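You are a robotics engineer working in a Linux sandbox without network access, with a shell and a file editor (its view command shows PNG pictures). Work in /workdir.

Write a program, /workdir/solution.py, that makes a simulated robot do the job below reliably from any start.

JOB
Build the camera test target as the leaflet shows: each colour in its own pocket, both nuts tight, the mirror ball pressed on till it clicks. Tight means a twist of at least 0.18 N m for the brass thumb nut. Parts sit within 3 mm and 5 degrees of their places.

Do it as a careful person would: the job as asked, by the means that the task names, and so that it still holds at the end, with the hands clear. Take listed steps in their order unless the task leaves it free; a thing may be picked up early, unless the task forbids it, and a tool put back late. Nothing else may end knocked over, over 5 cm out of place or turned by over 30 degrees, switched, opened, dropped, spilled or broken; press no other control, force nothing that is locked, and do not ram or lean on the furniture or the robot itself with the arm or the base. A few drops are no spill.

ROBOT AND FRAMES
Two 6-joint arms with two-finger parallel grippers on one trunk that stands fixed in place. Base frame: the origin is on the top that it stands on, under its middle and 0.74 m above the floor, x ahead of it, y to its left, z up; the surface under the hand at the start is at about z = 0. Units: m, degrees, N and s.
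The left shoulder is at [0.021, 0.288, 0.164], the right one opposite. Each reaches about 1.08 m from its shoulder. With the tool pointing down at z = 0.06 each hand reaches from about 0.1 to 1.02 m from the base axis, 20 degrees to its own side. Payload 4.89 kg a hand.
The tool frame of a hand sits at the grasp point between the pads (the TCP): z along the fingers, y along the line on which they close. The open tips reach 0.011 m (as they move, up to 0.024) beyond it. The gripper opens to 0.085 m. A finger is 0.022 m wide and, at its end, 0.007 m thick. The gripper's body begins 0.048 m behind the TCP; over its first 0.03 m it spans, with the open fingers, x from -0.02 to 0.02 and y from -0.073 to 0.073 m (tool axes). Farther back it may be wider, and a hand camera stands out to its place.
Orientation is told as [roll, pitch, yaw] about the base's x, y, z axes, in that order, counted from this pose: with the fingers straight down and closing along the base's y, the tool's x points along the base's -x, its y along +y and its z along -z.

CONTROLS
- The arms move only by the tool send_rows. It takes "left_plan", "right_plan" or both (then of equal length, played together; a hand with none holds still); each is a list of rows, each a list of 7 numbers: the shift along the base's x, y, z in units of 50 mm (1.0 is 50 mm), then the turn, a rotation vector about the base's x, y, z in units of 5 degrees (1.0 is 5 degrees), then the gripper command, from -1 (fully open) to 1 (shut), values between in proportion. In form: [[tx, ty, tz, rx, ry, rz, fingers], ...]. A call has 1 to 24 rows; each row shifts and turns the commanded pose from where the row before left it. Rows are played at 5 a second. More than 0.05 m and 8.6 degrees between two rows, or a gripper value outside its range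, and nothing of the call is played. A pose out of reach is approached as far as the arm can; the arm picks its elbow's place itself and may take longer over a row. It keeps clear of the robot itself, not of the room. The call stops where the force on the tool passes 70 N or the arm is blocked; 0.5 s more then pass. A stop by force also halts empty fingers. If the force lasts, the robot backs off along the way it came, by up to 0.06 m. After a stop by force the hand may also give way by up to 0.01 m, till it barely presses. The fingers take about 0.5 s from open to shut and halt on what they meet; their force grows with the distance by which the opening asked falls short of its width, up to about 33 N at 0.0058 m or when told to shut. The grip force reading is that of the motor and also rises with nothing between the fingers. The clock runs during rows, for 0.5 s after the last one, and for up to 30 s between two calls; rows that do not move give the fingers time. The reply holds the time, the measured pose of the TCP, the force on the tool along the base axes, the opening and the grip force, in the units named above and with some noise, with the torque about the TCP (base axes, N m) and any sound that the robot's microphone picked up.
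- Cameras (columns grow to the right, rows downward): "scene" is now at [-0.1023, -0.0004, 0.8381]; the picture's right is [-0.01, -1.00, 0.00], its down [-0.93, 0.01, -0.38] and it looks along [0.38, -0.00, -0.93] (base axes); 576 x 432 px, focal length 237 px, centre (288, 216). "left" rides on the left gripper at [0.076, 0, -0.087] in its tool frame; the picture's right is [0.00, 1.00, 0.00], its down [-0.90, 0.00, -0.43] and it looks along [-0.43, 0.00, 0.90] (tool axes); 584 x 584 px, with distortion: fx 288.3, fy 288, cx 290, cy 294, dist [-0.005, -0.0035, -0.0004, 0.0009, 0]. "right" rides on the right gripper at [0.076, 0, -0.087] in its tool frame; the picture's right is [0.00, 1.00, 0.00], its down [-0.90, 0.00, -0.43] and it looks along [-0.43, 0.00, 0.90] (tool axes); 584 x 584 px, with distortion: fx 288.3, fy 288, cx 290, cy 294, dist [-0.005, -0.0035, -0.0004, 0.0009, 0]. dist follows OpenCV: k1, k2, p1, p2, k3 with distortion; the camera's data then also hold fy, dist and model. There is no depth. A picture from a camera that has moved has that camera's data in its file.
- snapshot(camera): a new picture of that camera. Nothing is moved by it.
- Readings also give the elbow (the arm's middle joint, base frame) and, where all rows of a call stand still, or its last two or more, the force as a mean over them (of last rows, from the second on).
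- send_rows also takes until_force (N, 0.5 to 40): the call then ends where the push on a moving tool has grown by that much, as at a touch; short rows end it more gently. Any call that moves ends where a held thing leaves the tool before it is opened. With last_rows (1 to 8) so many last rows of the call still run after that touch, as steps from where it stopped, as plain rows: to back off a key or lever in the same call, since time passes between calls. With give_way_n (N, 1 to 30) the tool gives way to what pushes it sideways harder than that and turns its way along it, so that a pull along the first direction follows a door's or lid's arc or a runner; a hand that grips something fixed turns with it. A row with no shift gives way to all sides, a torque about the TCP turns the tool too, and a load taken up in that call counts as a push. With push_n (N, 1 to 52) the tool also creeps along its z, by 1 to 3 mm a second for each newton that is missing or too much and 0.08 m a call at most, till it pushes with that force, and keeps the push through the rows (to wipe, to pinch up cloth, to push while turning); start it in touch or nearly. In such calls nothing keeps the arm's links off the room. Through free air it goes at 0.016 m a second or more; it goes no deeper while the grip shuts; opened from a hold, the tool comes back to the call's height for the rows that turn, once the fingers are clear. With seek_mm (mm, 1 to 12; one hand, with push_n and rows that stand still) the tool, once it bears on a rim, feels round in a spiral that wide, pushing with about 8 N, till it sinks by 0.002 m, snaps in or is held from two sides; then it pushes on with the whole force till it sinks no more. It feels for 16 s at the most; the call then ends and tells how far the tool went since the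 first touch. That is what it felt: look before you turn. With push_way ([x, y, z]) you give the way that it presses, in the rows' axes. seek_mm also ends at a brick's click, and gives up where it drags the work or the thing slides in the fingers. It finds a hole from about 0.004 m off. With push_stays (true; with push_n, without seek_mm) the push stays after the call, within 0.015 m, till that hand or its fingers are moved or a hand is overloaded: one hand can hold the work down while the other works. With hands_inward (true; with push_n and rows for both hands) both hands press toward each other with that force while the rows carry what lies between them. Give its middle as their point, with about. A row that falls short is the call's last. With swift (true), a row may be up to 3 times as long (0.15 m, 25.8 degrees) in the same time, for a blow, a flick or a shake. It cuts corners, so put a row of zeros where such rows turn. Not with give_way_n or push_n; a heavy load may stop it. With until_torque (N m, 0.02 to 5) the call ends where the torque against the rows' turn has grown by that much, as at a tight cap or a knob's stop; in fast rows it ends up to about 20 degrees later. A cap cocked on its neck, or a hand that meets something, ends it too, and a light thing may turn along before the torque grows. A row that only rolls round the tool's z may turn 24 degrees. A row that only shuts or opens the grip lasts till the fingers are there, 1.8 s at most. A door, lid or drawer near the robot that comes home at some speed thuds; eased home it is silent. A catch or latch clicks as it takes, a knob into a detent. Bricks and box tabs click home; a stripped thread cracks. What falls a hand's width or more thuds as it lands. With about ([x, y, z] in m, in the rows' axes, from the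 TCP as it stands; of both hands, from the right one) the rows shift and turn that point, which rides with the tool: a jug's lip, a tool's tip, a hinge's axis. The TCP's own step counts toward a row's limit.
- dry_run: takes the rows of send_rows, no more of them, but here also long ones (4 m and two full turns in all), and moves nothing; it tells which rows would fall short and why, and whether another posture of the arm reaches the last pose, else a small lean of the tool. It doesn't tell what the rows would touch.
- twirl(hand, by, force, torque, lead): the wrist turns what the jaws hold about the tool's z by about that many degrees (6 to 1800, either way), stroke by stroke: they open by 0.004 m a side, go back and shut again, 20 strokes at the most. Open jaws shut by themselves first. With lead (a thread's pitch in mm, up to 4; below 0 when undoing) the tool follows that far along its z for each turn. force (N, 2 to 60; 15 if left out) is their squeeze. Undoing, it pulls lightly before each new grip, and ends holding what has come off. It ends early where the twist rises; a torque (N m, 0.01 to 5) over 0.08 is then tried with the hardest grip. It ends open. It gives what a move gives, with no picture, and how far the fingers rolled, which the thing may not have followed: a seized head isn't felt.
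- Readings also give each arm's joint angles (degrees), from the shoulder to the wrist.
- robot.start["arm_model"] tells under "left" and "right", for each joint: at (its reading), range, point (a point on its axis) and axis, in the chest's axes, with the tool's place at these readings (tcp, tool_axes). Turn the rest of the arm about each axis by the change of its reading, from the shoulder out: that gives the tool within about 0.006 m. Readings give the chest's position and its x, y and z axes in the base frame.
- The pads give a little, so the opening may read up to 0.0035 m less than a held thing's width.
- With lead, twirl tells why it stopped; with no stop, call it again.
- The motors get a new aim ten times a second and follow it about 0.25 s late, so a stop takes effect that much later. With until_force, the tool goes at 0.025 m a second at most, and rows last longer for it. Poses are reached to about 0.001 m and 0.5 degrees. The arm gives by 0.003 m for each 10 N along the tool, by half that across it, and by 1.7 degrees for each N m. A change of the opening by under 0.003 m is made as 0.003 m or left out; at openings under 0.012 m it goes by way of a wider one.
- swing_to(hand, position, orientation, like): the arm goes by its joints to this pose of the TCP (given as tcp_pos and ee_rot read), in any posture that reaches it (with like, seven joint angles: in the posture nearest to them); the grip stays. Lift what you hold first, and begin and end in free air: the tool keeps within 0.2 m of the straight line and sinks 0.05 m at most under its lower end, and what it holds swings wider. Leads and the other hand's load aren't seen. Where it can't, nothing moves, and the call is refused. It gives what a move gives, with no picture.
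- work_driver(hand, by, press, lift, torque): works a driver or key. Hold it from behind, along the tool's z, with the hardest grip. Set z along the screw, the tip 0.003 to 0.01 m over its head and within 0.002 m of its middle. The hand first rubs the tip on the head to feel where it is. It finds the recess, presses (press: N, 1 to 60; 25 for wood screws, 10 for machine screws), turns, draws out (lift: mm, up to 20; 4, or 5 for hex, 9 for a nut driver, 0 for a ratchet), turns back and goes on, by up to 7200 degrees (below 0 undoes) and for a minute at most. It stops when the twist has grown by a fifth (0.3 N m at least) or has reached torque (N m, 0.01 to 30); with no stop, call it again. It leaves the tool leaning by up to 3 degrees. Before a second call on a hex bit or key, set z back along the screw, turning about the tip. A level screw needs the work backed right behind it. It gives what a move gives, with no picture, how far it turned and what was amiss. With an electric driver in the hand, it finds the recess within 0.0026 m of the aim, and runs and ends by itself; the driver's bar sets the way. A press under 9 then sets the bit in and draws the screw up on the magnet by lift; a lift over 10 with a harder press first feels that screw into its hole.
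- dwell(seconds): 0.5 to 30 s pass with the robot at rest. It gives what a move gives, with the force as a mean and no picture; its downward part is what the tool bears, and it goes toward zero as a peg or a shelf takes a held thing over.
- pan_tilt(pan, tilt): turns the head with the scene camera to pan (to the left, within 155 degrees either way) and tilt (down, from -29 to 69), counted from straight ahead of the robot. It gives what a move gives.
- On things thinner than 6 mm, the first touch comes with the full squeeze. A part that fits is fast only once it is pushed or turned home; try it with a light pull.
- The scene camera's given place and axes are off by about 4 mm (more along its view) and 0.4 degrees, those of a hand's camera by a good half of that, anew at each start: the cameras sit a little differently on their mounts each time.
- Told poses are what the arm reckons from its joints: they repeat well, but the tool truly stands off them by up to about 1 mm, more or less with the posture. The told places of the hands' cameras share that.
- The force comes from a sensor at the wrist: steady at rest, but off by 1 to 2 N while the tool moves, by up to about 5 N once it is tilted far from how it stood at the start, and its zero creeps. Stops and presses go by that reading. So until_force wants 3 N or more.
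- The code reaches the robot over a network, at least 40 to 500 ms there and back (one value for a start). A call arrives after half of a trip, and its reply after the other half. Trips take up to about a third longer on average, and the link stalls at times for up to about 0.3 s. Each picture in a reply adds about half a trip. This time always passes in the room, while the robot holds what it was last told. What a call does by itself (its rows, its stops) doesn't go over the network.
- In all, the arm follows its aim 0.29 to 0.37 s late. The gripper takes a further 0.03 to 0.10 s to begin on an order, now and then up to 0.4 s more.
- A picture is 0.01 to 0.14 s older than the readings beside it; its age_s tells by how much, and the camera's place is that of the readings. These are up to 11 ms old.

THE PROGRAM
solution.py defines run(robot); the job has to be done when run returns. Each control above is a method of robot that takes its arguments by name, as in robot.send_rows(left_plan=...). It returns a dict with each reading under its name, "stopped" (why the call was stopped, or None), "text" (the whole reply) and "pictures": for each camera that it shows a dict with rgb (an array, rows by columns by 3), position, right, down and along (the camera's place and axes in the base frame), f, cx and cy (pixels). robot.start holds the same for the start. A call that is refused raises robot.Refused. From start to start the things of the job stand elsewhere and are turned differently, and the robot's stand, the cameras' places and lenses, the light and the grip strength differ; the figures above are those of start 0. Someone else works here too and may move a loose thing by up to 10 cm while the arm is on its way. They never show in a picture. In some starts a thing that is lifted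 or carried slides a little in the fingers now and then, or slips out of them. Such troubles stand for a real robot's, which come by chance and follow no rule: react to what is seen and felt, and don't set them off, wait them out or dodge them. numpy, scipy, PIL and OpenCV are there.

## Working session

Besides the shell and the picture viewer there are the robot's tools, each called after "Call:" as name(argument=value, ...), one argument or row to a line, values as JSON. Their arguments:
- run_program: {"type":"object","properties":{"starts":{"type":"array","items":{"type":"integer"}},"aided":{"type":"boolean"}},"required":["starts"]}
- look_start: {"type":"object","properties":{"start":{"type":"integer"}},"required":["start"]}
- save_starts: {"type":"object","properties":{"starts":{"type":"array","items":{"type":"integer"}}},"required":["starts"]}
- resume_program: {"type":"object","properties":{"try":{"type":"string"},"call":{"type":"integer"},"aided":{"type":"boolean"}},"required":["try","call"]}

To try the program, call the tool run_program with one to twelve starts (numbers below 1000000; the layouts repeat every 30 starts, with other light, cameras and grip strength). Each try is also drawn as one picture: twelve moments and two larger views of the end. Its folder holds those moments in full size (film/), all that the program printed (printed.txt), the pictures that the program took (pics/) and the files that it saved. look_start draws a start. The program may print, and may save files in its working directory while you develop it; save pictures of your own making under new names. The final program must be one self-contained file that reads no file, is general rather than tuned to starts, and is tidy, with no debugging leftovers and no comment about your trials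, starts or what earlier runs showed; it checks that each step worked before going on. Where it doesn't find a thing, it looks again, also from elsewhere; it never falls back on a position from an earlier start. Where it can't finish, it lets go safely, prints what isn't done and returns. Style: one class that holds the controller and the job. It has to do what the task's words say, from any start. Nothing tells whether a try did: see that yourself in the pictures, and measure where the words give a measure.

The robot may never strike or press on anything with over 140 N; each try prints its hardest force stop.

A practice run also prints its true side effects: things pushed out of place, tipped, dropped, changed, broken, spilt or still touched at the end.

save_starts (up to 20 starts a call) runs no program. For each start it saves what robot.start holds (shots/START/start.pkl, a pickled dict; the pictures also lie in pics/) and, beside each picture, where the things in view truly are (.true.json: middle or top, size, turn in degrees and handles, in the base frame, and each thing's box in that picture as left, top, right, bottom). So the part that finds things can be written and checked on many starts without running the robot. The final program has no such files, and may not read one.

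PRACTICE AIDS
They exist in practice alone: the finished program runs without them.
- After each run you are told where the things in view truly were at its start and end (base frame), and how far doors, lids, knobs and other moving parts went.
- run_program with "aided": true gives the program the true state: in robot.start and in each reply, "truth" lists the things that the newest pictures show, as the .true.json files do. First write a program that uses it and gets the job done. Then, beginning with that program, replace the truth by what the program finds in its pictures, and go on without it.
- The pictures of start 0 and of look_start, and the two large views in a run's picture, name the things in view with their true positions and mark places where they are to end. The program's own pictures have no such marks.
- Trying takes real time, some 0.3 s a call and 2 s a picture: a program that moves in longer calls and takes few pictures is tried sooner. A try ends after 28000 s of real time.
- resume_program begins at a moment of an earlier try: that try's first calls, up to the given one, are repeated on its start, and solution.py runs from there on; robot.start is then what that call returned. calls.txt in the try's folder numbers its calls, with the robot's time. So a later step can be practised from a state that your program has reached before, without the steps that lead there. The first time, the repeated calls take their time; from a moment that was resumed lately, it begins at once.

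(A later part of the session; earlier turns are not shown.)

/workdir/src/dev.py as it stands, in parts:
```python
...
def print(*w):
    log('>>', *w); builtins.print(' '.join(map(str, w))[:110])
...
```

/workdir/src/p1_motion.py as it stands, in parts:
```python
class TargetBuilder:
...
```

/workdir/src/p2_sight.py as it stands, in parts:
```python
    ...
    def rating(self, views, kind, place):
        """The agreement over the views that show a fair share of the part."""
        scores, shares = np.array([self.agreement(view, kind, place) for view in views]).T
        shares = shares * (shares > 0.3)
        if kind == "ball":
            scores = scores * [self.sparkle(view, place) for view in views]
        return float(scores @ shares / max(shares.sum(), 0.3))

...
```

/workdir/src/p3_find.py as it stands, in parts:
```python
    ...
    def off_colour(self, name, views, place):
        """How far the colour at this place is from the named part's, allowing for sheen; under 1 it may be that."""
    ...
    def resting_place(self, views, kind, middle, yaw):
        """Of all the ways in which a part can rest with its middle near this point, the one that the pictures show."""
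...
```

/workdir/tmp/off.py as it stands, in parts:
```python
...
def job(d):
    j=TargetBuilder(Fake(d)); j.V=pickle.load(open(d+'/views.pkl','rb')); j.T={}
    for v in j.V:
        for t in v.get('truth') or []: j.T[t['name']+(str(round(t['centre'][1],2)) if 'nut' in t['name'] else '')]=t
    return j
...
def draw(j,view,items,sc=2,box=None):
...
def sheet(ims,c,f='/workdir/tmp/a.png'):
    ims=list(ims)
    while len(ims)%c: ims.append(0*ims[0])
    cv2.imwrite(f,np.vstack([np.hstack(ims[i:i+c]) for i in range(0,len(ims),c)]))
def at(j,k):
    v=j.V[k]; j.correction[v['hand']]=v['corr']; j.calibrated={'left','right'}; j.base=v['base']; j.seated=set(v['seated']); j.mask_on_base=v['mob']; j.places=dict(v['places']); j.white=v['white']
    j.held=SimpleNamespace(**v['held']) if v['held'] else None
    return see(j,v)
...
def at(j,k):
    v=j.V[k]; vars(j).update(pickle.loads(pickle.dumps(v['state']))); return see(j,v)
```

```bash
cd /workdir; cat src/p4_job.py
```

```text
    # ---------------------------------------------------------------- handling

    def grips(self, hand, name, place, lean, opening):
        """The poses that take the part at this place for that lean, each with its cost, cheapest first."""
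        kind, (low, high) = kind_of(name), YAW_RANGE[hand]
        square, period = closing_yaw(kind, place)
        yaws = wrap(square) + period * np.arange(-4, 5) if period else np.arange(low, high, 15)
        cloud, ranked = self.obstacles(but=name), []
        for yaw in yaws[(yaws >= low) & (yaws <= high)]:
            pose = grip_pose(kind, place, yaw, lean)
            strain = self.strain(hand, pose)
            if strain < 25:
                short = abs(wrap(upright_lean(inverse(tool_frame(pose)) @ place) - lean)) * toppled(place)
                spoilt = sum(np.abs((pose - other) / [0.02, 0.02, 0.02, 90, 90, 20]).max() < 1 for other in self.spoilt)
                ranked.append((5 * self.crowding(pose, opening, cloud) + self.rear_risk(pose, opening) + 0.3 * strain
                               + abs(yaw + 10 * SIDE[hand]) / 25 + short / 2 + 10 * spoilt, pose))
        return sorted(ranked, key=lambda choice: choice[0])

    def best_grip(self, hand, choices):
        for cost, pose in choices[:6]:
            if self.reachable(hand, raised(self.aim[hand], 0.05), raised(pose, 0.1), pose):
                return cost, pose
        return np.inf, None

    def plan_grip(self, hand, name, place):
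        """The pose in which to take the part, and the lean that it is chosen for, which suits the seat too."""
        part, seat = PARTS[kind_of(name)], self.base @ frame(SEATS[name])
        best_cost, best = np.inf, None
        for rank, lean in enumerate(part.leans):
            takes = self.grips(hand, name, place, lean, part.approach)
            puts = self.grips(hand, name, seat, lean, part.release)
            if takes and puts and 2 * rank + takes[0][0] + puts[0][0] < best_cost:
                cost, pose = self.best_grip(hand, takes)
                cost += 2 * rank + (self.best_grip(hand, puts)[0] if cost < best_cost else 0)
                if cost < best_cost:
                    best_cost, best = cost, (pose, lean)
        if best is None:
            raise RuntimeError("it is out of reach")
        return best

    def close_look(self, hand, name, place, hover):
        """Pictures from near by that, with the one from the hover, show the part from different sides."""
        kind = kind_of(name)
        point = carried(place, (0, 0, PARTS[kind].face or 0.025))
        eye = carried(tool_frame(hover), self.mount[hand][:3, 3])
        slant, count = (45, 2) if kind == "ball" else (25, 1 + toppled(place))
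        return self.look_round(hand, point, slant, count, [eye], 0.24 if kind == "mask" else 0.205)

    def pick(self, hand, name):
        kind = kind_of(name)
        part = PARTS[kind]
        self.work_with(hand)
        place = self.places[name]
        grip, lean = self.plan_grip(hand, name, place)
        rise = 0.048 if kind == "ball" else 0.035
        views = self.close_look(hand, name, place, raised(grip, rise))
        place = self.locate(views, kind, place)
        if self.rating(views, kind, place) < 0.9 * part.plain:
            raise RuntimeError("it isn't where it was")
        self.travel(hand, raised(grip_pose(kind, place, grip[5], lean), rise), opening=part.approach)
        views.append(self.look(hand))
        place = self.locate(views, kind, place)
        if self.rating(views[-1:], kind, place) < 0.8 * part.plain or self.misfit(name, views, place) > 1:
            raise RuntimeError("it isn't where it was")
        square, period = closing_yaw(kind, place)
        grip = grip_pose(kind, place, grip[5] + (wrap(square - grip[5], period) if period else 0), lean)
        self.spoilt.append(grip)
        self.move(hand, raised(grip, rise - 0.008))
        self.move(hand, grip, until_force=5)
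        if self.measured(hand)[2] > grip[2] + 0.004:
            raise RuntimeError("the fingers met something")
        if self.reading["stopped"]:
            self.move(hand, raised(self.aim[hand], 0.002))
        self.move(hand, opening=0)
        self.held = SimpleNamespace(name=name, kind=kind, source=place, pose=self.measured(hand),
                                    place=self.centred(kind, inverse(tool_frame(self.measured(hand))) @ place))
        del self.places[name]
        self.check_hold(hand)
        self.note("closed")
        self.move(hand, raised(self.aim[hand], 0.015), step=0.008)
        self.check_hold(hand)
        self.spoilt.pop()
        self.note("lifted")

    @staticmethod
    def centred(kind, held):
        """The part's place in the tool frame once the jaws have squared it up between them."""
        hold = (0, 0, PARTS[kind].hold)
        squared = frame(carried(held, hold) * [1, 0, 1], (0, np.arctan2(held[0, 2], held[2, 2]), 0))
        return squared @ frame(np.negative(hold))

    def check_hold(self, hand):
        if abs(self.gap(hand) - PARTS[self.held.kind].width) > 0.004:
            raise RuntimeError("it isn't in the fingers")

    def carry(self, hand, goal):
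        """Brings the held part to the goal, no higher than it needs to clear what lies on the way."""
        cloud = self.obstacles()
        start, way = self.aim[hand][:2], goal[:2] - self.aim[hand][:2]
        along = np.clip((cloud[:, :2] - start) @ way / (way @ way + 1e-9), 0, 1)
        near = np.linalg.norm(cloud[:, :2] - start - along[:, None] * way, axis=1) < PARTS[self.held.kind].radius + 0.06
        hanging = max(pose[2] - carried(tool_frame(pose) @ self.held.place, PARTS[self.held.kind].body)[:, 2].min()
                      for pose in (self.aim[hand], (self.aim[hand] + goal) / 2, goal))
        self.travel(hand, goal, level=cloud[near, 2].max(initial=0.03) + 0.012 + hanging)
        self.check_hold(hand)

    def follow_held(self, view):
        """Sees how the part now lies between the fingers, and strikes it out of the picture."""
        held, part = self.held, PARTS[self.held.kind]
        was = view.tool @ held.place
        pivot = was @ frame((0, 0, part.hold))
        shape, close = held.kind, SimpleNamespace(**vars(view))
        if held.kind == "block":
            shape, close.free = "held block", np.ones_like(view.free)
        drop, pitch = {"nut": (0.0003, 0.02), "ball": (0.003, 0.1)}.get(held.kind, (0.003, 0.05))
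        place = self.fit([close], shape, was, (0.0005, 0.0006, drop / 6, 0.003, pitch / 4, 0.003), (2.5, 1.5, 1.5), pivot)
        rating = self.rating([close], shape, place)
        for x, z in ((0, 0), (0.003, 0), (-0.003, 0), (0.007, 0), (-0.007, 0), (0, -1.5 * drop)):
            guess = pivot @ frame((x, 0, z)) @ inverse(pivot) @ was
            slid = self.fit([close], shape, guess, (0.003, 0.0006, drop, 0.005, pitch, 0.005), (8, 5, 3, 2, 1.5), pivot)
            if self.rating([close], shape, slid) > rating + 0.04:
                place, rating = slid, self.rating([close], shape, slid) - 0.04
        if rating < 0.7 * part.plain:
            raise RuntimeError("it lies askew in the fingers")
        held.place = inverse(view.tool) @ place
        self.strike_out(view, carried(place, part.body), 4)

    def seat_pose(self, name, near):
        """The hand's pose, nearest to `near`, that brings the held part onto its seat."""
        seat = facing(self.base @ frame(SEATS[name]), near[5], PARTS[kind_of(name)].period)
        return pose_of(seat @ inverse(self.held.place), near)

    def line_up(self, hand, name):
        """Carries the held part over its seat and looks at both; returns the pose that seats it."""
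        part = PARTS[self.held.kind]
        for _ in range(3):
            lean = upright_lean(self.held.place)
            choices = self.grips(hand, name, self.base @ frame(SEATS[name]), lean, part.release)
            near = self.best_grip(hand, choices)[1] if -40 < lean < 40 else None
            if near is None:
                raise RuntimeError("its seat is out of reach")
            goal = self.seat_pose(name, near)
            self.carry(hand, raised(goal, part.lead + 0.018))
            view = self.look(hand)
            self.follow_held(view)
            place = self.fit([view], "base", self.base, (0.0005, 0.0005, 0.0002, 0.0005, 0.0005, 0.001), (3, 2, 1.5, 1.5))
            rating, share = self.agreement(view, "base", place)
            if share < 0.04 or rating > 0.5:
                self.base = place
                return self.seat_pose(name, goal)
            self.search_base(hand)
        raise RuntimeError("the base isn't plain to see")

    def above_seat(self, hand, name):
        return (tool_frame(self.measured(hand)) @ self.held.place)[2, 3] - SEATS[name][2]

    def put(self, hand, name):
        """Lowers the held part into its seat, feeling for the way in if it lands on the rim."""
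        part = PARTS[self.held.kind]
        self.clicked = False
        for attempt in range(4):
            goal = self.line_up(hand, name)
            self.move(hand, raised(goal, part.lead + 0.005), rest=2)
            self.move(hand, raised(goal, part.lead + 0.004), rest=1)
            self.move(hand, raised(goal, -0.004), until_force=5)
            self.check_hold(hand)
            home = -0.004 < self.above_seat(hand, name) < part.play
            if self.held.kind == "nut":
                home = self.feel_for_hole(hand) and abs(self.above_seat(hand, name)) < 0.007
            elif attempt and not home:
                self.feel_for_hole(hand)
                home = -0.004 < self.above_seat(hand, name) < part.play
            if name == "ball":
                home = self.clicked or (home and self.press_on(hand))
            if home:
                self.move(hand, opening=part.release)
                self.held = None
                self.move(hand, raised(self.aim[hand], 0.05))
                return
            self.move(hand, raised(self.aim[hand], 0.015))
        raise RuntimeError("it doesn't go into its seat")

    def press_on(self, hand):
        """Pushes the held ball down its pin; whether it clicked."""
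        for force in (18, 28):
            if not self.clicked:
                self.move(hand, raised(self.aim[hand], -0.014), until_force=force)
                self.above_seat(hand, "ball")
        return self.clicked

    def feel_for_hole(self, hand):
        """Slides the held part about on the rim that it bears on; whether it found its way in."""
        stopped = self.move(hand, rest=3, push_n=9, seek_mm=4, push_way=[0, 0, -1])
        self.aim[hand] = self.measured(hand)
        return "held from two sides" in (stopped or "")

    def set_down(self, hand):
        """Sets the held part down where it first lay, as upright as the hand can hold it."""
        held, part = self.held, PARTS[self.held.kind]
        home = levelled(self.homes[held.name])
        lean = np.clip(upright_lean(held.place), *LEAN_RANGE)
        goal, level = self.best_grip(hand, self.grips(hand, held.name, home, lean, part.release))[1], home[2, 3]
        if goal is None:
            goal, level = held.pose, carried(held.source, part.body)[:, 2].min()
        else:
            goal[:2] += home[:2, 3] - carried(tool_frame(goal) @ held.place, (0, 0, part.hold))[:2]
        goal = raised(goal, level - carried(tool_frame(goal) @ held.place, part.body)[:, 2].min())
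        self.carry(hand, raised(goal, 0.02))
        self.move(hand, raised(goal, -0.012), until_force=4)

    def let_go(self, hand):
        """Frees the hand and lifts it clear."""
        if self.held is not None and self.gap(hand) > 0.006:
            try:
                self.set_down(hand)
            except RuntimeError as trouble:
                print(f"{self.held.name}: {trouble}")
                if self.gap(hand) > 0.006:
                    self.move(hand, raised(self.aim[hand], -self.aim[hand][2]), until_force=4)
        self.held = None
        self.move(hand, opening=max(self.opening[hand], min(self.gap(hand) + 0.012, OPEN), 0.04))
        self.move(hand, raised(self.aim[hand], np.clip(0.13 - self.aim[hand][2], 0, 0.1)))

    def sits(self, name, views):
        """Whether the pictures show the part on its seat."""
        kind = kind_of(name)
        shape = "sunk block" if kind == "block" else kind
        seat = self.base @ frame(SEATS[name])
        place = self.locate(views, shape, seat)
        off = inverse(seat) @ place
        least = max(PARTS[kind].plain, self.rating(views, "pocket", seat) if kind == "block" else 0)
        if (self.rating(views, shape, place) < least or self.off_colour(name, views, place) > 1
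                or np.linalg.norm(off[:3, 3]) > 0.003 or tilt(off) > (2 if kind == "mask" else 7)):
            return False
        if name == "mask":
            self.mask_on_base = inverse(self.base) @ place
        return True

    def install(self, name):
        """Takes the part from wherever it lies to its seat, and sees that it sits."""
        hands = ["right", "left"] if name in POCKETS else ["left", "right"]
        y = 0.25 * SIDE[hands[0]]
        for _ in range(8):
            hand = hands[0]
            try:
                if name not in self.places:
                    self.search(hand, name, y)
                y = self.places[name][1, 3]
                self.pick(hand, name)
                self.put(hand, name)
                y = self.base[1, 3]
                self.seated.add(name)
                if name == "mask":
                    self.mask_on_base = frame(SEATS[name])
                if self.sits(name, self.look_at_base(hand, both_sides=True)):
                    return
                raise RuntimeError("it doesn't sit right")
            except RuntimeError as trouble:
                print(f"{name}: {trouble}")
                if self.held is not None and self.gap(hand) < 0.006:
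                    y = self.aim[hand][1]
                self.let_go(hand)
                self.seated.discard(name)
                self.places.pop(name, None)
                if name == "mask":
                    self.mask_on_base = None
                if "reach" in str(trouble):
                    hands.reverse()
        raise RuntimeError(f"the {name} isn't in its place")

    # ---------------------------------------------------------------- screwing

    def over_nut(self, name):
        """Brings a hand down round the nut; returns it, and the yaws between which it is free to turn there."""
        nut = self.base @ frame(SEATS[name])
        nut[2, 3] = self.nut_levels[name]
        cloud = self.obstacles(but=name)
        for hand, sweep in itertools.product(("left",), (165, 120, 75)):
            self.work_with(hand)
            low, high = YAW_RANGE[hand]
            spans = []
            for start in np.arange(high - 10, low + sweep, -15):
                poses = [grip_pose("nut", nut, yaw, 0) for yaw in np.linspace(start, start - sweep, 8)]
                risk = max(self.rear_risk(pose, 0.034) + 3 * self.crowding(pose, 0.034, cloud) for pose in poses)
                spans.append((risk + abs(start - sweep / 2) / 30, poses))
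            for _, poses in sorted(spans, key=lambda span: span[0])[:5]:
                if self.reachable(hand, raised(self.aim[hand], 0.05), raised(poses[0], 0.05), *poses):
                    self.travel(hand, raised(poses[0], 0.03), level=0.1, opening=0.036)
                    self.move(hand, poses[0], until_force=5)
                    if self.measured(hand)[2] > poses[0][2] + 0.004:
                        raise RuntimeError(f"the fingers met something over the {name}")
                    return hand, poses[0][5], poses[-1][5]
        raise RuntimeError(f"the {name} is out of reach")

    def turn_nut(self, hand, name, by, **options):
        """Turns the gripped nut clockwise, following it down its thread."""
        yaw = self.aim[hand][5]
        stopped = self.move(hand, self.aim[hand] - [0, 0, PITCH * by / 360, 0, 0, by], **options)
        self.nut_levels[name] -= PITCH * (yaw - self.aim[hand][5]) / 360
        return stopped

    def regrip_nut(self, hand, name, yaw, opening):
        nut = self.base @ frame((*SEATS[name][:2], self.nut_levels[name]))
        if self.opening[hand] < 0.03:
            self.move(hand, opening=0.034)
        self.move(hand, grip_pose("nut", nut, yaw, 0), turn=22)
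        self.move(hand, opening=opening)
        if abs(self.gap(hand) - PARTS["nut"].width) > 0.004:
            raise RuntimeError(f"the {name} isn't between the fingers")

    def leave_nut(self, hand):
        self.move(hand, opening=0.036)
        self.move(hand, raised(self.aim[hand], 0.04))

    def run_down(self, name, level):
        """Spins the nut down till its foot should be at this level."""
        hand, first, last = self.over_nut(name)
        while self.nut_levels[name] > level + 0.0001:
            self.regrip_nut(hand, name, first, 0.022)
            self.turn_nut(hand, name, min(first - last, (self.nut_levels[name] - level) / PITCH * 360), turn=22)
        self.leave_nut(hand)

    def tighten(self, name, torque):
        """Turns the nut in small steps till it holds against this twist; False if it doesn't within a turn."""
        hand, first, last = self.over_nut(name)
        start, holds = self.nut_levels[name], False
        while not holds and start - self.nut_levels[name] < 0.8 * PITCH:
            self.regrip_nut(hand, name, first, 0)
            rest, twists = self.reading[hand + "_torque"][2], [0.0]
            while not holds and self.aim[hand][5] > last:
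                self.turn_nut(hand, name, 15 if twists[-1] < 0.06 else 7, rest=1)
                twists.append(self.reading[hand + "_torque"][2] - rest)
                holds = min(twists[-2:]) > torque or twists[-1] > 1.4 * torque + 0.05
            self.note(name, np.round(twists, 2).tolist())
        self.leave_nut(hand)
        return holds

    def screw_nuts(self):
        for name in STUDS:
            self.install(name)
            self.nut_levels[name] = SEATS[name][2]
            self.run_down(name, NUT_SNUG)
        for torque in (0.09, TIGHT, TIGHT):
            waiting = list(STUDS)
            for _ in range(10):
                self.look_at_base("left")
                waiting = [name for name in waiting if not self.tighten(name, torque)]
                if not waiting:
                    break
            else:
                raise RuntimeError(f"the {waiting[0]} isn't tight")

    # ---------------------------------------------------------------- the job

    def note(self, *words):
        pass

    def get_ready(self):
        for hand in SIDE:
            self.move(hand, raised(self.aim[hand], max(0.38 - self.aim[hand][2], 0)))
            self.park(hand)
        for hand, kinds in (("left", ("mask", "nut", "ball")), ("right", ("block",))):
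            self.calibrate(hand)
            views, area = next(self.surveys(hand, 0.25 * SIDE[hand]))
            for kind in kinds:
                self.note_parts(views, area, kind)

    def fill_pockets(self):
        for _ in range(3):
            for name in POCKETS:
                if name not in self.seated:
                    self.install(name)
            views = self.look_at_base("right", both_sides=True)
            self.seated = {name for name in POCKETS if self.sits(name, views)}
            if len(self.seated) == len(POCKETS):
                return
        raise RuntimeError("not every block sits in its pocket")

    def build(self):
        steps = [("the pockets filled", self.fill_pockets), ("the mask laid on", lambda: self.install("mask")),
                 ("both nuts tight", self.screw_nuts), ("the mirror ball pressed on", lambda: self.install("ball"))]
        try:
            self.get_ready()
            while steps:
                steps[0][1]()
                steps.pop(0)
        except (RuntimeError, self.robot.Refused) as trouble:
            print(f"Stopped: {trouble}. Not done: {', '.join(label for label, _ in steps)}.")
            if self.working:
                self.let_go(self.working)
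        else:
            print("The camera test target is built.")
        if self.working:
            self.park(self.working)


def run(robot):
    TargetBuilder(robot).build()
```

```bash
cd /workdir; cat src/dev.py src/build.py tmp/x_topple.py tmp/lg.py tmp/off.py tmp/ed.py tmp/up.py
```

```text
import pickle, traceback, builtins
np.set_printoptions(precision=1, suppress=True, linewidth=200)
LOG = open('log.txt', 'w')
def log(*w): builtins.print(*w, file=LOG, flush=True)
def print(*w):
    log('>>', *w); builtins.print(' '.join(map(str, w))[:110])
class Tap:
    def __init__(s, r): s.r = r; s.start = r.start; s.Refused = r.Refused; s.last = None; s.n = 0
    def __getattr__(s, n):
        def f(**k):
            s.n += 1
            o = getattr(s.r, n)(**k)
            if n == 'snapshot': s.last = o
            t = o['text']
            if 'heard' in t: log('      HEARD', s.n, [l for l in t.split('\n') if 'heard' in l])
            if o.get('stopped') and 'changed by as much' not in o['stopped']: log('      STOP', s.n, o['stopped'][:110])
            if 'seek_mm' in k: log('      SEEK', [l for l in t.split('\n') if 'went' in l])
            return o
        return f
def rel(a, b):
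    d = inverse(a) @ b; return np.r_[d[:3, 3] * 1e3, np.degrees(cv2.Rodrigues(d[:3, :3])[0].ravel())]
def xyz(p): return np.r_[p[:3, 3] * 1e3, heading(p), tilt(p)]
class Dev(TargetBuilder):
    V = []
    EXTRA = True
    def note(s, *w):
        if w[0] == 'spot': w = (*w[:-1], xyz(w[-1]), 'az %.0f' % np.degrees(np.arctan2(w[-1][1, 2], w[-1][0, 2])), s.truth(s.cur, w[1] / 1e3))
        if w[0] in ('closed', 'lifted'):
            if not (s.EXTRA and s.robot.start.get('truth')): return
            s.look(s.working); w = (' ', w[0], xyz(tool_frame(s.measured(s.working)) @ s.held.place), s.truth(s.held.name))
        log(f"   [{s.robot.n} {s.reading['time_s']:.0f}s v{len(s.V)-1}]", *w)
    def look(s, hand):
        v = super().look(hand); o = s.robot.last; p = dict(o['pictures'][hand]); rgb = p.pop('rgb'); n = f'v{len(s.V):02d}'
        cv2.imwrite(n + '.png', rgb[:, :, ::-1])
        s.V.append(dict(name=n, hand=hand, pic=p, truth=o.get('truth'), pose=s.measured(hand), gap=s.gap(hand), call=s.robot.n, corr=s.correction[hand].copy(),
            base=None if s.base is None else s.base.copy(), seated=set(s.seated), mob=s.mask_on_base, places=dict(s.places), white=dict(s.white), held=None if s.held is None else dict(vars(s.held)),
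            state={k: pickle.loads(pickle.dumps(x)) for k, x in vars(s).items() if k in ('aim', 'opening', 'mount', 'correction', 'calibrated', 'seated', 'mask_on_base', 'white', 'base', 'places', 'homes', 'rear', 'working', 'held', 'nut_levels', 'spoilt')}))
        return v
    def search(s, h, n, y): s.cur = n; return super().search(h, n, y)
    def truth(s, name, near=None):
        k = {'nut': 'nut', 'ball': 'ball', 'mask': 'window'}.get(kind_of(name), name)
        T = [t for t in s.robot.last.get('truth') or [] if k in t['name']]
        if len(T) > 1: T = [min(T, key=lambda t: np.linalg.norm(t['centre'][:2] - (s.aim[s.working] if near is None else near)[:2]))]
        return ' '.join('T(%d %d f%d y%d t%d)' % (round(t['centre'][0] * 1e3), round(t['centre'][1] * 1e3), round(t['foot_top_z'][0] * 1e3), t['yaw'], t['tilt']) for t in T)
    def calibrate(s, h):
        super().calibrate(h); s.note('cal', h, rel(np.eye(4), s.correction[h]), xyz(s.base))
    def note_parts(s, v, a, k):
        super().note_parts(v, a, k); s.note('found', {n.split()[0]: xyz(p).round().astype(int).tolist()[:4] for n, p in s.places.items() if kind_of(n) == k})
    def pick(s, h, n):
        super().pick(h, n); s.note('picked', n, h, xyz(s.held.source), 'pose', s.held.pose[4:], s.gap(h))
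    def follow_held(s, v):
        a = s.held.place; v0 = SimpleNamespace(**vars(v)); v0.free = v.free.copy()
        try: super().follow_held(v)
        finally: s.note('  held', rel(a, s.held.place), 'r%.2f' % s.rating([v0], s.held.kind, v.tool @ s.held.place), xyz(v.tool @ s.held.place), s.truth(s.held.name)); s.hv = v; s.b0 = s.base
    def line_up(s, h, n):
        g = super().line_up(h, n); s.note('  base', rel(s.b0, s.base), '%.2f %.2f' % s.agreement(s.hv, 'base', s.base), 'goal', g[3:]); s.goal = g; return g
    def above_seat(s, h, n):
        z = super().above_seat(h, n)
        if getattr(s, 'zn', 0) != s.robot.n: s.note('  above %.1f' % (z * 1e3), 'err', (s.measured(h) - s.goal) * [1e3, 1e3, 1e3, 1, 1, 1], 'F', s.reading[h + '_contact_force']); s.zn = s.robot.n
        return z
    def locate(s, *a, **k):
        s.lastfit = super().locate(*a, **k); s.lastkind = a[1]; return s.lastfit
    def sits(s, n, v):
        r = super().sits(n, v); p = s.lastfit
        s.note('  sits', n, r, rel(s.base @ frame(SEATS[n]), p), 'r%.2f' % s.rating(v, s.lastkind, p), s.truth(n))
        return r
def run(robot):
    j = Dev(Tap(robot))
    try: j.build()
    except Exception: log(traceback.format_exc()); print('CRASH')
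    pickle.dump(Dev.V, open('views.pkl', 'wb'))
import glob,sys
s=''.join(open(f).read() for f in sorted(glob.glob('/workdir/src/p*.py')))
if 'final' not in sys.argv: s+=open('/workdir/src/dev.py').read()
for a in sys.argv[1:]:
    if a.endswith('.py'): s+=open(a).read()
open('/workdir/solution.py','w').write(s); compile(s,'s','exec')

def run(robot):
    j = Dev(Tap(robot)); j.EXTRA = False
    rng = np.random.default_rng(int(abs(robot.start['left_tcp_pos'][0]) * 1e4))
    def drop(hand, name, lean=None, leans=None, height=0.0):
        part = PARTS[kind_of(name)]; old = part.leans
        if leans: part.leans = leans
        j.pick(hand, name); part.leans = old
        a = j.aim[hand].copy(); g = a.copy(); g[:2] += (j.base[:2, 3] - a[:2]) * rng.uniform(.15, .5) * (lean is None)
        if lean is None:
            up = raised(a, height); j.move(hand, up); rows = j.rows(hand, j.path(hand, [raised(g, height), raised(g, height) + (g - a)], .035, 8))
            for r in rows[max(len(rows) // 2 - 2, 0):]: r[6] = -0.5
            j.reading = j.robot.send_rows(**{hand + '_plan': rows}); j.aim[hand] = j.measured(hand); j.opening[hand] = .064
        else:
            j.move(hand, raised(a, .06)); g[4] = lean
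            H = carried(tool_frame(a) @ j.held.place, (0, 0, part.middle)); g[:3] += H - carried(tool_frame(g) @ j.held.place, (0, 0, part.middle))
            g[2] += j.held.source[2, 3] + .004 - carried(tool_frame(g) @ j.held.place, part.body)[:, 2].min()
            j.move(hand, raised(g, .05)); j.move(hand, g, until_force=4); j.move(hand, opening=.06)
        j.held = None; j.move(hand, raised(j.aim[hand], .1))
    def find(hand, name):
        try: j.search(hand, name, .2 * SIDE[hand])
        except RuntimeError as e: print(name, e, j.truth(name))
    try:
        j.get_ready()
        for hand, name, kw in (('right', 'blue block', dict(lean=58, leans=(-28,))), ('left', 'ball', dict(height=.02)), ('left', 'first nut', dict(height=.05)), ('left', 'second nut', dict(lean=62, leans=(-28,)))):
            try: drop(hand, name, **kw); find(hand, name)
            except RuntimeError as e: print(name, e); j.let_go(hand)
    except Exception: log(traceback.format_exc()); print('CRASH')
    pickle.dump(Dev.V, open('views.pkl', 'wb'))
import sys,re
# lg.py dir [before] [after]: anomalies with context
for d in [a for a in sys.argv[1:] if not a.isdigit()]:
    n=[int(a) for a in sys.argv[1:] if a.isdigit()]+[2,0][len([a for a in sys.argv[1:] if a.isdigit()]):]
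    L=[re.sub(' +',' ',l.rstrip())[:170] for l in open(d+'/log.txt') if not re.search(r'  base |\] cal ',l)]
    keep=set()
    for i,l in enumerate(L):
        bad=l.startswith('>>') or 'False' in l or 'SEEK' in l or 'Error' in l or 'File' in l or 'thud' in l
        m=re.search(r'held \[([^\]]*)\]',l)
        if m:
            x=list(map(float,m.group(1).split())); bad|=max(abs(x[0]),abs(x[2]))>1.5 or abs(x[4])>2.5
            t=re.search(r' t(\d+)\)',l); bad|=bool(t and int(t.group(1))>2)
        if bad: keep|=set(range(i-(n[0] if l.startswith('>>') else 0),i+1+n[1]))
    print('==',d); last=None
    for i in sorted(keep):
        if 0<=i<len(L) and L[i]!=last: print(re.sub(r'stopped in row \d+ \(\w+ hand\): |; the comm.*','',L[i])); last=L[i]
import pickle,glob,sys,time,re,os
import numpy as np
exec(''.join(open(f).read() for f in sorted(glob.glob('/workdir/src/p*.py'))))
np.set_printoptions(precision=2,suppress=True,linewidth=160)
class Fake:
    def __init__(s,d):
        s.d=d; s.start=pickle.load(open('/workdir/shots/%d/start.pkl'%(int(d.split('start')[-1])%30),'rb'))
    def snapshot(s,camera):
        p=dict(s.v['pic']); p['rgb']=cv2.imread(f"{s.d}/{s.v['name']}.png")[:,:,::-1].copy(); return {'pictures':{camera:p}}
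def job(d):
    j=TargetBuilder(Fake(d)); j.V=pickle.load(open(d+'/views.pkl','rb')); j.T={}
    for v in j.V:
        for t in v.get('truth') or []: j.T[t['name']+(str(round(t['centre'][1],2)) if 'nut' in t['name'] else '')]=t
    return j
def see(j,v):
    j.robot.v=v; j.reading={v['hand']+'_finger_gap':v['gap']}; return j.look(v['hand'])
def tplace(t): return frame(t['centre'][:2]+[t['foot_top_z'][0]],(0,0,np.radians(t['yaw'])))
def diff(p,t,per=360): return np.r_[(p[:3,3]-tplace(t)[:3,3])*1e3,wrap(heading(p)-t['yaw'],per),tilt(p)]
def draw(j,view,items,sc=2,box=None):
    im=(np.clip(view.image/255,0,1)**.7*255).astype(np.uint8); im[view.free==0]=im[view.free==0]*[1,1,.5]+[0,0,80]
    im=cv2.resize(im,None,fx=sc,fy=sc,interpolation=cv2.INTER_CUBIC); P=[]
    for kind,place in items:
        px=j.visible_edges(view,j.camera(view),kind,place)[1]; P.append(px)
        for p in px: cv2.circle(im,(int(round((p[0]+.5)*sc-.5)),int(round((p[1]+.5)*sc-.5))),1,(255,0,255),-1)
    if box:
        c=(np.vstack(P).mean(0)*sc).astype(int) if len(np.vstack(P)) else np.array([292*sc]*2); c=np.clip(c,box,584*sc-box); im=im[c[1]-box:c[1]+box,c[0]-box:c[0]+box]
    return im[::-1,::-1,::-1].copy()
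def sheet(ims,c,f='/workdir/tmp/a.png'):
    ims=list(ims)
    while len(ims)%c: ims.append(0*ims[0])
    cv2.imwrite(f,np.vstack([np.hstack(ims[i:i+c]) for i in range(0,len(ims),c)]))
def at(j,k):
    v=j.V[k]; j.correction[v['hand']]=v['corr']; j.calibrated={'left','right'}; j.base=v['base']; j.seated=set(v['seated']); j.mask_on_base=v['mob']; j.places=dict(v['places']); j.white=v['white']
    j.held=SimpleNamespace(**v['held']) if v['held'] else None
    return see(j,v)
def rel(a, b):
    d = inverse(a) @ b; return np.r_[d[:3, 3] * 1e3, np.degrees(cv2.Rodrigues(d[:3, :3])[0].ravel())]
def at(j,k):
    v=j.V[k]; vars(j).update(pickle.loads(pickle.dumps(v['state']))); return see(j,v)
def sub(p,a,b,n=1):
    p='/workdir/src/'+p; s=open(p).read(); assert s.count(a)>=1,(p,a); open(p,'w').write(s.replace(a,b) if n==0 else s.replace(a,b,n))
def between(p,a,b,new):
    p='/workdir/src/'+p; s=open(p).read(); i=s.index(a); k=s.index(b,i); open(p,'w').write(s[:i]+new+s[k:])
import sys,cv2,numpy as np
# up.py out scale rot files...
out=sys.argv[1]; sc=float(sys.argv[2]); rot=int(sys.argv[3]); ims=[]
for f in sys.argv[4:]:
    box=None
    if '@' in f: f,b=f.split('@'); box=list(map(int,b.split(',')))
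    im=cv2.imread(f)
    if box: im=im[box[1]:box[3],box[0]:box[2]]
    if rot: im=im[::-1,::-1]
    ims.append(cv2.resize(im,None,fx=sc,fy=sc,interpolation=cv2.INTER_CUBIC))
H=max(i.shape[0] for i in ims); W=max(i.shape[1] for i in ims)
ims=[cv2.copyMakeBorder(i,0,H-i.shape[0],0,W-i.shape[1],0) for i in ims]
n=len(ims); c=n if n<=2 else (2 if n==4 else (3 if n<=9 else 4))
while len(ims)%c: ims.append(np.zeros_like(ims[0]))
cv2.imwrite(out,np.vstack([np.hstack(ims[i:i+c]) for i in range(0,len(ims),c)]))
```

Call:
run_program(
  starts=[1,3,5,7],
  aided=true,
)

```text
start 1: the program ran to its end; ended at 331 s after 221 calls; force stops 0; side effects: none; picture: runs/017_start1/film.png
truly, at the start (base frame, m): target base middle [0.251, -0.023, 0.02], turned -98.0 degrees; red block middle [0.289, -0.332, 0.013], turned 104.0 degrees; green block middle [0.35, -0.384, 0.013], turned -86.0 degrees; blue block middle [0.258, -0.238, 0.013], turned -86.0 degrees; white block middle [0.344, -0.308, 0.013], turned -86.0 degrees; grey block middle [0.27, -0.39, 0.013], turned -86.0 degrees; yellow block middle [0.338, -0.232, 0.013], turned -86.0 degrees; window mask middle [0.353, 0.305, 0.025], turned -94.0 degrees; brass thumb nut middle [0.228, 0.333, 0.012], turned -83.0 degrees; brass thumb nut middle [0.237, 0.263, 0.012], turned -83.0 degrees; mirror ball middle [0.243, 0.188, 0.035], turned -83.0 degrees; target leaflet middle [0.568, -0.023, 0.133], turned -98.0 degrees; yellow t-shirt middle [0.568, -0.42, 0.036], its own corners (two of the hem, then the upper outer ends) [[0.489, -0.425, 0.005], [0.561, -0.417, 0.005], [0.617, -0.519, 0.005], [0.513, -0.344, 0.005]], the middle of its top edge [0.652, -0.443, 0.009], 20% lying open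; blue washing tub middle [0.565, -0.43, 0.043], turned -90.0 degrees; block tray middle [0.304, -0.311, 0.006], turned -86.0 degrees; mask tray middle [0.301, 0.266, 0.008], turned -83.0 degrees
truly, at the end (base frame, m): target base middle [0.251, -0.023, 0.02], turned -98.0 degrees; red block middle [0.289, -0.332, 0.013], turned 104.0 degrees; green block middle [0.35, -0.384, 0.013], turned -86.0 degrees; blue block middle [0.257, -0.219, 0.013], turned -86.0 degrees; white block middle [0.344, -0.308, 0.013], turned -86.0 degrees; grey block middle [0.27, -0.39, 0.013], turned -86.0 degrees; yellow block middle [0.338, -0.232, 0.013], turned -86.0 degrees; window mask middle [0.353, 0.305, 0.025], turned -94.0 degrees; brass thumb nut middle [0.228, 0.326, 0.012], turned -61.0 degrees; brass thumb nut middle [0.238, 0.235, 0.012], turned -73.0 degrees; mirror ball middle [0.243, 0.188, 0.035], turned -79.0 degrees; mask tray middle [0.301, 0.266, 0.008], turned -83.0 degrees; folded blue t-shirt middle [0.585, 0.436, 0.031], turned -89.0 degrees; folded red t-shirt middle [0.595, 0.44, 0.01], turned -91.0 degrees; yellow t-shirt middle [0.568, -0.42, 0.036], its own corners (two of the hem, then the upper outer ends) [[0.489, -0.425, 0.005], [0.561, -0.417, 0.005], [0.617, -0.519, 0.005], [0.513, -0.344, 0.005]], the middle of its top edge [0.652, -0.443, 0.009], 20% lying open; blue washing tub middle [0.565, -0.43, 0.043], turned -90.0 degrees

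start 3: the program ran to its end; ended at 301 s after 212 calls; force stops 0; side effects: none; picture: runs/017_start3/film.png
truly, at the start (base frame, m): target base middle [0.284, -0.03, 0.02], turned -165.0 degrees; red block middle [0.268, -0.318, 0.013], turned -85.0 degrees; green block middle [0.354, -0.386, 0.013], turned -85.0 degrees; blue block middle [0.26, -0.242, 0.013], turned -85.0 degrees; white block middle [0.324, -0.323, 0.013], turned -177.0 degrees; grey block middle [0.275, -0.394, 0.013], turned -85.0 degrees; yellow block middle [0.34, -0.235, 0.013], turned -85.0 degrees; window mask middle [0.341, 0.265, 0.025], turned -89.0 degrees; brass thumb nut middle [0.237, 0.338, 0.012], turned -89.0 degrees; mirror ball middle [0.236, 0.193, 0.035], turned -89.0 degrees; target leaflet middle [0.591, 0.037, 0.133], turned -89.0 degrees; yellow t-shirt middle [0.568, -0.42, 0.036], its own corners (two of the hem, then the upper outer ends) [[0.489, -0.425, 0.005], [0.561, -0.417, 0.005], [0.617, -0.519, 0.005], [0.513, -0.344, 0.005]], the middle of its top edge [0.652, -0.443, 0.009], 20% lying open; blue washing tub middle [0.565, -0.43, 0.043], turned -90.0 degrees; block tray middle [0.307, -0.314, 0.006], turned -85.0 degrees; mask tray middle [0.303, 0.264, 0.008], turned -89.0 degrees; folded blue t-shirt middle [0.585, 0.436, 0.031], turned -89.0 degrees
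truly, at the end (base frame, m): target base middle [0.284, -0.03, 0.02], turned -165.0 degrees; red block middle [0.268, -0.318, 0.013], turned -85.0 degrees; green block middle [0.354, -0.386, 0.013], turned -85.0 degrees; blue block middle [0.258, -0.223, 0.013], turned -83.0 degrees; white block middle [0.324, -0.323, 0.013], turned -177.0 degrees; grey block middle [0.275, -0.394, 0.013], turned -85.0 degrees; yellow block middle [0.34, -0.235, 0.013], turned -85.0 degrees; window mask middle [0.341, 0.265, 0.025], turned -89.0 degrees; brass thumb nut middle [0.256, 0.314, 0.012], turned 46.0 degrees; brass thumb nut middle [0.24, 0.265, 0.014], turned -82.0 degrees; mirror ball middle [0.235, 0.193, 0.035], turned -87.0 degrees; mask tray middle [0.303, 0.264, 0.008], turned -89.0 degrees; folded blue t-shirt middle [0.585, 0.436, 0.031], turned -89.0 degrees; folded red t-shirt middle [0.595, 0.44, 0.01], turned -91.0 degrees; target leaflet middle [0.591, 0.037, 0.133], turned -89.0 degrees; yellow t-shirt middle [0.568, -0.42, 0.036], its own corners (two of the hem, then the upper outer ends) [[0.489, -0.425, 0.005], [0.561, -0.417, 0.005], [0.617, -0.519, 0.005], [0.513, -0.344, 0.005]], the middle of its top edge [0.652, -0.443, 0.009], 20% lying open

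start 5: the program ran to its end; ended at 210 s after 162 calls; force stops 0; side effects: none; picture: runs/017_start5/film.png
truly, at the start (base frame, m): target base middle [0.272, 0.027, 0.02], turned -10.0 degrees; red block middle [0.202, -0.234, 0.013], turned -96.0 degrees; green block middle [0.273, -0.318, 0.013], turned -96.0 degrees; blue block middle [0.21, -0.158, 0.013], turned -96.0 degrees; white block middle [0.281, -0.242, 0.013], turned -96.0 degrees; grey block middle [0.193, -0.309, 0.013], turned -96.0 degrees; yellow block middle [0.29, -0.167, 0.013], turned -96.0 degrees; window mask middle [0.301, 0.285, 0.025], turned 86.0 degrees; brass thumb nut middle [0.196, 0.39, 0.012], turned -90.0 degrees; brass thumb nut middle [0.196, 0.32, 0.012], turned -90.0 degrees; mirror ball middle [0.192, 0.245, 0.035], turned -90.0 degrees; target leaflet middle [0.547, 0.016, 0.133], turned -92.0 degrees; yellow t-shirt middle [0.518, -0.371, 0.036], its own corners (two of the hem, then the upper outer ends) [[0.439, -0.375, 0.005], [0.511, -0.367, 0.005], [0.567, -0.469, 0.005], [0.463, -0.294, 0.005]], the middle of its top edge [0.602, -0.394, 0.009], 20% lying open; blue washing tub middle [0.515, -0.38, 0.043], turned -90.0 degrees; block tray middle [0.241, -0.238, 0.006], turned -96.0 degrees; folded blue t-shirt middle [0.535, 0.485, 0.031], turned -89.0 degrees
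truly, at the end (base frame, m): target base middle [0.272, 0.027, 0.02], turned -10.0 degrees; red block middle [0.202, -0.234, 0.013], turned -96.0 degrees; green block middle [0.273, -0.318, 0.013], turned -96.0 degrees; blue block middle [0.241, -0.176, 0.013], turned -94.0 degrees; white block middle [0.281, -0.242, 0.013], turned -96.0 degrees; grey block middle [0.193, -0.309, 0.013], turned -96.0 degrees; yellow block middle [0.29, -0.167, 0.013], turned -96.0 degrees; window mask middle [0.301, 0.285, 0.025], turned 86.0 degrees; brass thumb nut middle [0.196, 0.39, 0.012], turned -90.0 degrees; brass thumb nut middle [0.2, 0.304, 0.012], turned -90.0 degrees; mirror ball middle [0.192, 0.245, 0.035], turned -92.0 degrees; mask tray middle [0.26, 0.315, 0.008], turned -90.0 degrees; folded blue t-shirt middle [0.535, 0.485, 0.031], turned -89.0 degrees; folded red t-shirt middle [0.545, 0.489, 0.01], turned -91.0 degrees; yellow t-shirt middle [0.518, -0.371, 0.036], its own corners (two of the hem, then the upper outer ends) [[0.439, -0.375, 0.005], [0.511, -0.367, 0.005], [0.567, -0.469, 0.005], [0.463, -0.294, 0.005]], the middle of its top edge [0.602, -0.394, 0.009], 20% lying open; blue washing tub middle [0.515, -0.38, 0.043], turned -90.0 degrees
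blue block it isn't where it was
second nut it is out of reach

start 7: the program ran to its end; ended at 359 s after 398 calls; force stops 0; side effects: none; picture: runs/017_start7/film.png
truly, at the start (base frame, m): target base middle [0.232, 0.027, 0.02], turned -93.0 degrees; red block middle [0.21, -0.271, 0.013], turned -179.0 degrees; green block middle [0.282, -0.329, 0.013], turned -84.0 degrees; blue block middle [0.187, -0.186, 0.013], turned -84.0 degrees; white block middle [0.266, -0.247, 0.013], turned 95.0 degrees; grey block middle [0.203, -0.337, 0.013], turned -84.0 degrees; yellow block middle [0.267, -0.178, 0.013], turned -84.0 degrees; window mask middle [0.298, 0.315, 0.025], turned -90.0 degrees; brass thumb nut middle [0.196, 0.39, 0.012], turned -90.0 degrees; brass thumb nut middle [0.196, 0.32, 0.012], turned -90.0 degrees; mirror ball middle [0.192, 0.245, 0.035], turned -90.0 degrees; target leaflet middle [0.546, 0.067, 0.133], turned -84.0 degrees; yellow t-shirt middle [0.518, -0.371, 0.036], its own corners (two of the hem, then the upper outer ends) [[0.439, -0.375, 0.005], [0.511, -0.367, 0.005], [0.567, -0.469, 0.005], [0.463, -0.294, 0.005]], the middle of its top edge [0.602, -0.394, 0.009], 20% lying open; blue washing tub middle [0.515, -0.38, 0.043], turned -90.0 degrees; folded blue t-shirt middle [0.535, 0.485, 0.031], turned -89.0 degrees; mask tray middle [0.26, 0.315, 0.008], turned -90.0 degrees
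truly, at the end (base frame, m): target base middle [0.232, 0.027, 0.02], turned -93.0 degrees; red block middle [0.21, -0.271, 0.013], turned -179.0 degrees; green block middle [0.282, -0.329, 0.013], turned -84.0 degrees; blue block middle [0.185, -0.169, 0.013], turned -85.0 degrees; white block middle [0.266, -0.247, 0.013], turned 95.0 degrees; grey block middle [0.203, -0.337, 0.013], turned -84.0 degrees; yellow block middle [0.267, -0.178, 0.013], turned -84.0 degrees; mirror ball middle [0.192, 0.245, 0.035], turned -94.0 degrees; yellow t-shirt middle [0.518, -0.371, 0.036], its own corners (two of the hem, then the upper outer ends) [[0.439, -0.375, 0.005], [0.511, -0.367, 0.005], [0.567, -0.469, 0.005], [0.463, -0.294, 0.005]], the middle of its top edge [0.602, -0.394, 0.009], 20% lying open; blue washing tub middle [0.515, -0.38, 0.043], turned -90.0 degrees; block tray middle [0.235, -0.258, 0.006], turned -84.0 degrees; target leaflet middle [0.546, 0.067, 0.133], turned -84.0 degrees
first nut no place to look from T(206 277 f4 y49 t180)
second nut it is out of reach
```

```bash
cd /workdir; for s in 1 3 5 7; do echo == $s; grep -v "cal \|found" runs/017_start$s/log.txt | cut -c1-200; done
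```

```text
== 1
   [79 121s v17] picked blue block right [ 258.8 -238.     4.7    4.3    0.3] pose [-27.8 -86.1] 0.0361
   [102 159s v22] rests [(0.74, 1), (0.74, 1), (0.74, 1), (0.74, 1)]
   [102 159s v22] spot [ 258.3 -219.8   11.1] 0.29 [ 257.8 -220.     2.8   93.9    0.2] az 95 T(257 -219 f4 y-86 t0)
   [121 191s v25] picked ball left [243.2 188.4   4.1   0.    0.3] pose [-10.2   0.2] 0.0391
   [142 221s v30] rests [(0.66, 0), (0.41, 50), (0.4, 46), (0.4, 46)]
   [142 221s v30] spot [242.6 187.4  43.3] 0.14 [243.5 187.8   3.9   0.1   0.1] az -173 T(243 188 f4 y-79 t0)
   [155 238s v32] picked first nut left [237.9 263.5   3.9  -0.    0.4] pose [24.8 -0.2] 0.0255
   [176 270s v37] rests [(0.67, 0), (0.42, 180), (0.36, 45), (0.36, 37)]
   [176 270s v37] spot [237.6 235.4  14. ] 0.18 [238.5 235.6   3.5   0.    0. ] az -121 T(238 235 f4 y-73 t0)
   [198 295s v39] picked second nut left [228.2 333.5   3.5  -0.    1.1] pose [-28.   90.3] 0.0255
   [221 330s v44] rests [(0.73, 0), (0.47, 180), (0.38, 41), (0.37, 51)]
   [221 330s v44] spot [227.8 325.8  13.5] 0.15 [228.9 326.6   3.7   0.    0.2] az -180 T(228 326 f4 y-61 t0)
== 3
   [79 112s v17] picked blue block right [ 260.1 -242.8    4.5    6.1    0.3] pose [-27.9 -83.6] 0.0359
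   [102 146s v22] rests [(0.76, 1), (0.76, 1), (0.76, 1), (0.76, 1)]
   [102 146s v22] spot [ 256.8 -223.5   12.2] 0.36 [ 257.5 -224.2    3.3  -83.     0.6] az 28 T(258 -223 f4 y-83 t0)
   [121 177s v25] picked ball left [235.7 193.1   4.4   0.    0.1] pose [-10.  15.] 0.0388
   [142 204s v30] rests [(0.69, 0), (0.48, 53), (0.48, 49), (0.47, 49)]
   [142 204s v30] spot [233.5 194.2  43.6] 0.13 [235.  193.6   4.5   0.1   0.1] az -179 T(235 193 f4 y-87 t0)
   [155 221s v32] picked first nut left [237.4 337.7   3.8   0.    0.6] pose [ 24.9 -14.8] 0.0239
   [176 250s v37] rests [(0.71, 180), (0.52, 0), (0.42, 39), (0.41, 39)]
   [176 250s v37] spot [255.4 314.5   9.8] 0.16 [255.6 314.5  20.5 179.9 179.8] az 178 T(256 314 f4 y46 t180)
   [189 268s v39] picked second nut left [238.5 268.    4.2   0.    0.5] pose [-27.9  74.9] 0.0243
   [212 300s v44] rests [(0.61, 48), (0.6, 48), (0.58, 47), (0.3, 47)]
   [212 300s v44] spot [240.2 267.3  10.4] 0.22 [237.7 259.6   9.4  65.8  47.6] az 68 T(240 265 f-4 y-82 t47)
== 5
>> blue block it isn't where it was
   [100 133s v20] picked ball left [191.7 244.9   4.2   0.    0.2] pose [-16.  75.] 0.0384
   [121 161s v25] rests [(0.7, 0), (0.45, 53), (0.44, 47), (0.41, 53)]
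   [121 161s v25] spot [190.7 245.4  41.6] 0.12 [192.  245.    3.7   0.1   0. ] az 19 T(192 245 f4 y-92 t0)
   [137 177s v27] picked first nut left [196.2 320.3   4.7  -0.2   0.5] pose [30.  -0.3] 0.0261
   [158 206s v32] rests [(0.73, 0), (0.48, 180), (0.39, 49), (0.39, 37)]
   [158 206s v32] spot [198.9 304.2  12.8] 0.15 [199.6 304.4   3.6  -0.    0.3] az -180 T(200 304 f4 y-90 t0)
>> second nut it is out of reach
== 7
   [79 106s v17] picked blue block right [ 186.4 -184.8    4.6    5.4    0.3] pose [-27.9 -84.6] 0.036
   [102 139s v22] rests [(0.77, 1), (0.77, 1), (0.77, 0), (0.76, 1)]
   [102 139s v22] spot [ 184.  -168.2   12. ] 0.31 [ 184.3 -168.2    3.2   94.7    1.1] az 99 T(185 -169 f4 y-85 t0)
   [125 175s v25] picked ball left [192.9 245.5   4.2   0.    0.2] pose [-15.9  75.2] 0.0384
   [146 202s v30] rests [(0.69, 0), (0.47, 46), (0.43, 52), (0.41, 53)]
   [146 202s v30] spot [191.6 246.3  41.9] 0.13 [192.9 245.4   3.7   0.1   0. ] az 122 T(192 245 f4 y-93 t0)
   [162 218s v32] picked first nut left [197.1 320.8   4.   -4.6   0.3] pose [30.   0.1] 0.0258
   [186 249s v37] rests [(0.43, 180), (0.37, 0), (0.28, 50), (0.26, 51)]
   [186 249s v37] spot [206.8 276.9   9.6] 1.04 [206.6 277.1  19.7 180.  180. ] az 1 T(206 277 f4 y49 t180)
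   [204 269s v40] rests [(0.12, 49), (0.09, 50), (0.07, 97), (0.07, 42)]
   [204 269s v40] spot [206. 370.  48.] 2.00 [ 212.3  372.5   47.3 -166.2   49.4] az -166 T(196 390 f4 y-90 t0)
   [233 304s v47] rests [(0.19, 54), (0.18, 54), (0.17, 54), (0.17, 53)]
   [233 304s v47] spot [ 272. -170.   33.] 1.47 [ 275.1 -178.7   21.7   95.2   53.8] az 95 T(206 277 f4 y49 t180)
>> first nut no place to look from T(206 277 f4 y49 t180)
>> second nut it is out of reach
```

```bash
cd /workdir; python3 src/build.py; cat > tmp/t13.py <<'E'
exec(open('/workdir/tmp/off.py').read())
TargetBuilder.note=lambda s,*w: print(*w)
ims=[]
for d,ks,sp in (('runs/017_start7',(35,36,37),(206.8,276.9,9.6)),('runs/017_start3',(35,36,37),(255.4,314.5,9.8))):
    j=job(d); V=[at(j,k) for k in ks]
    p=j.resting_place(V,'nut',np.array(sp)/1e3,0)
    print([round(j.rating([v],'nut',p),2) for v in V], j.off_colour('first nut',V,p))
    ims+=[draw(j,v,[('nut',p)],5,170) for v in V]
sheet(ims,3)
E
python3 tmp/t13.py
```

```text
rests [(0.43, 180), (0.36, 0), (0.28, 50), (0.27, 45)]
[0.11, 0.57, 0.61] 0.0
rests [(0.71, 180), (0.52, 0), (0.42, 39), (0.41, 40)]
[0.65, 0.73, 0.75] 0.0
```

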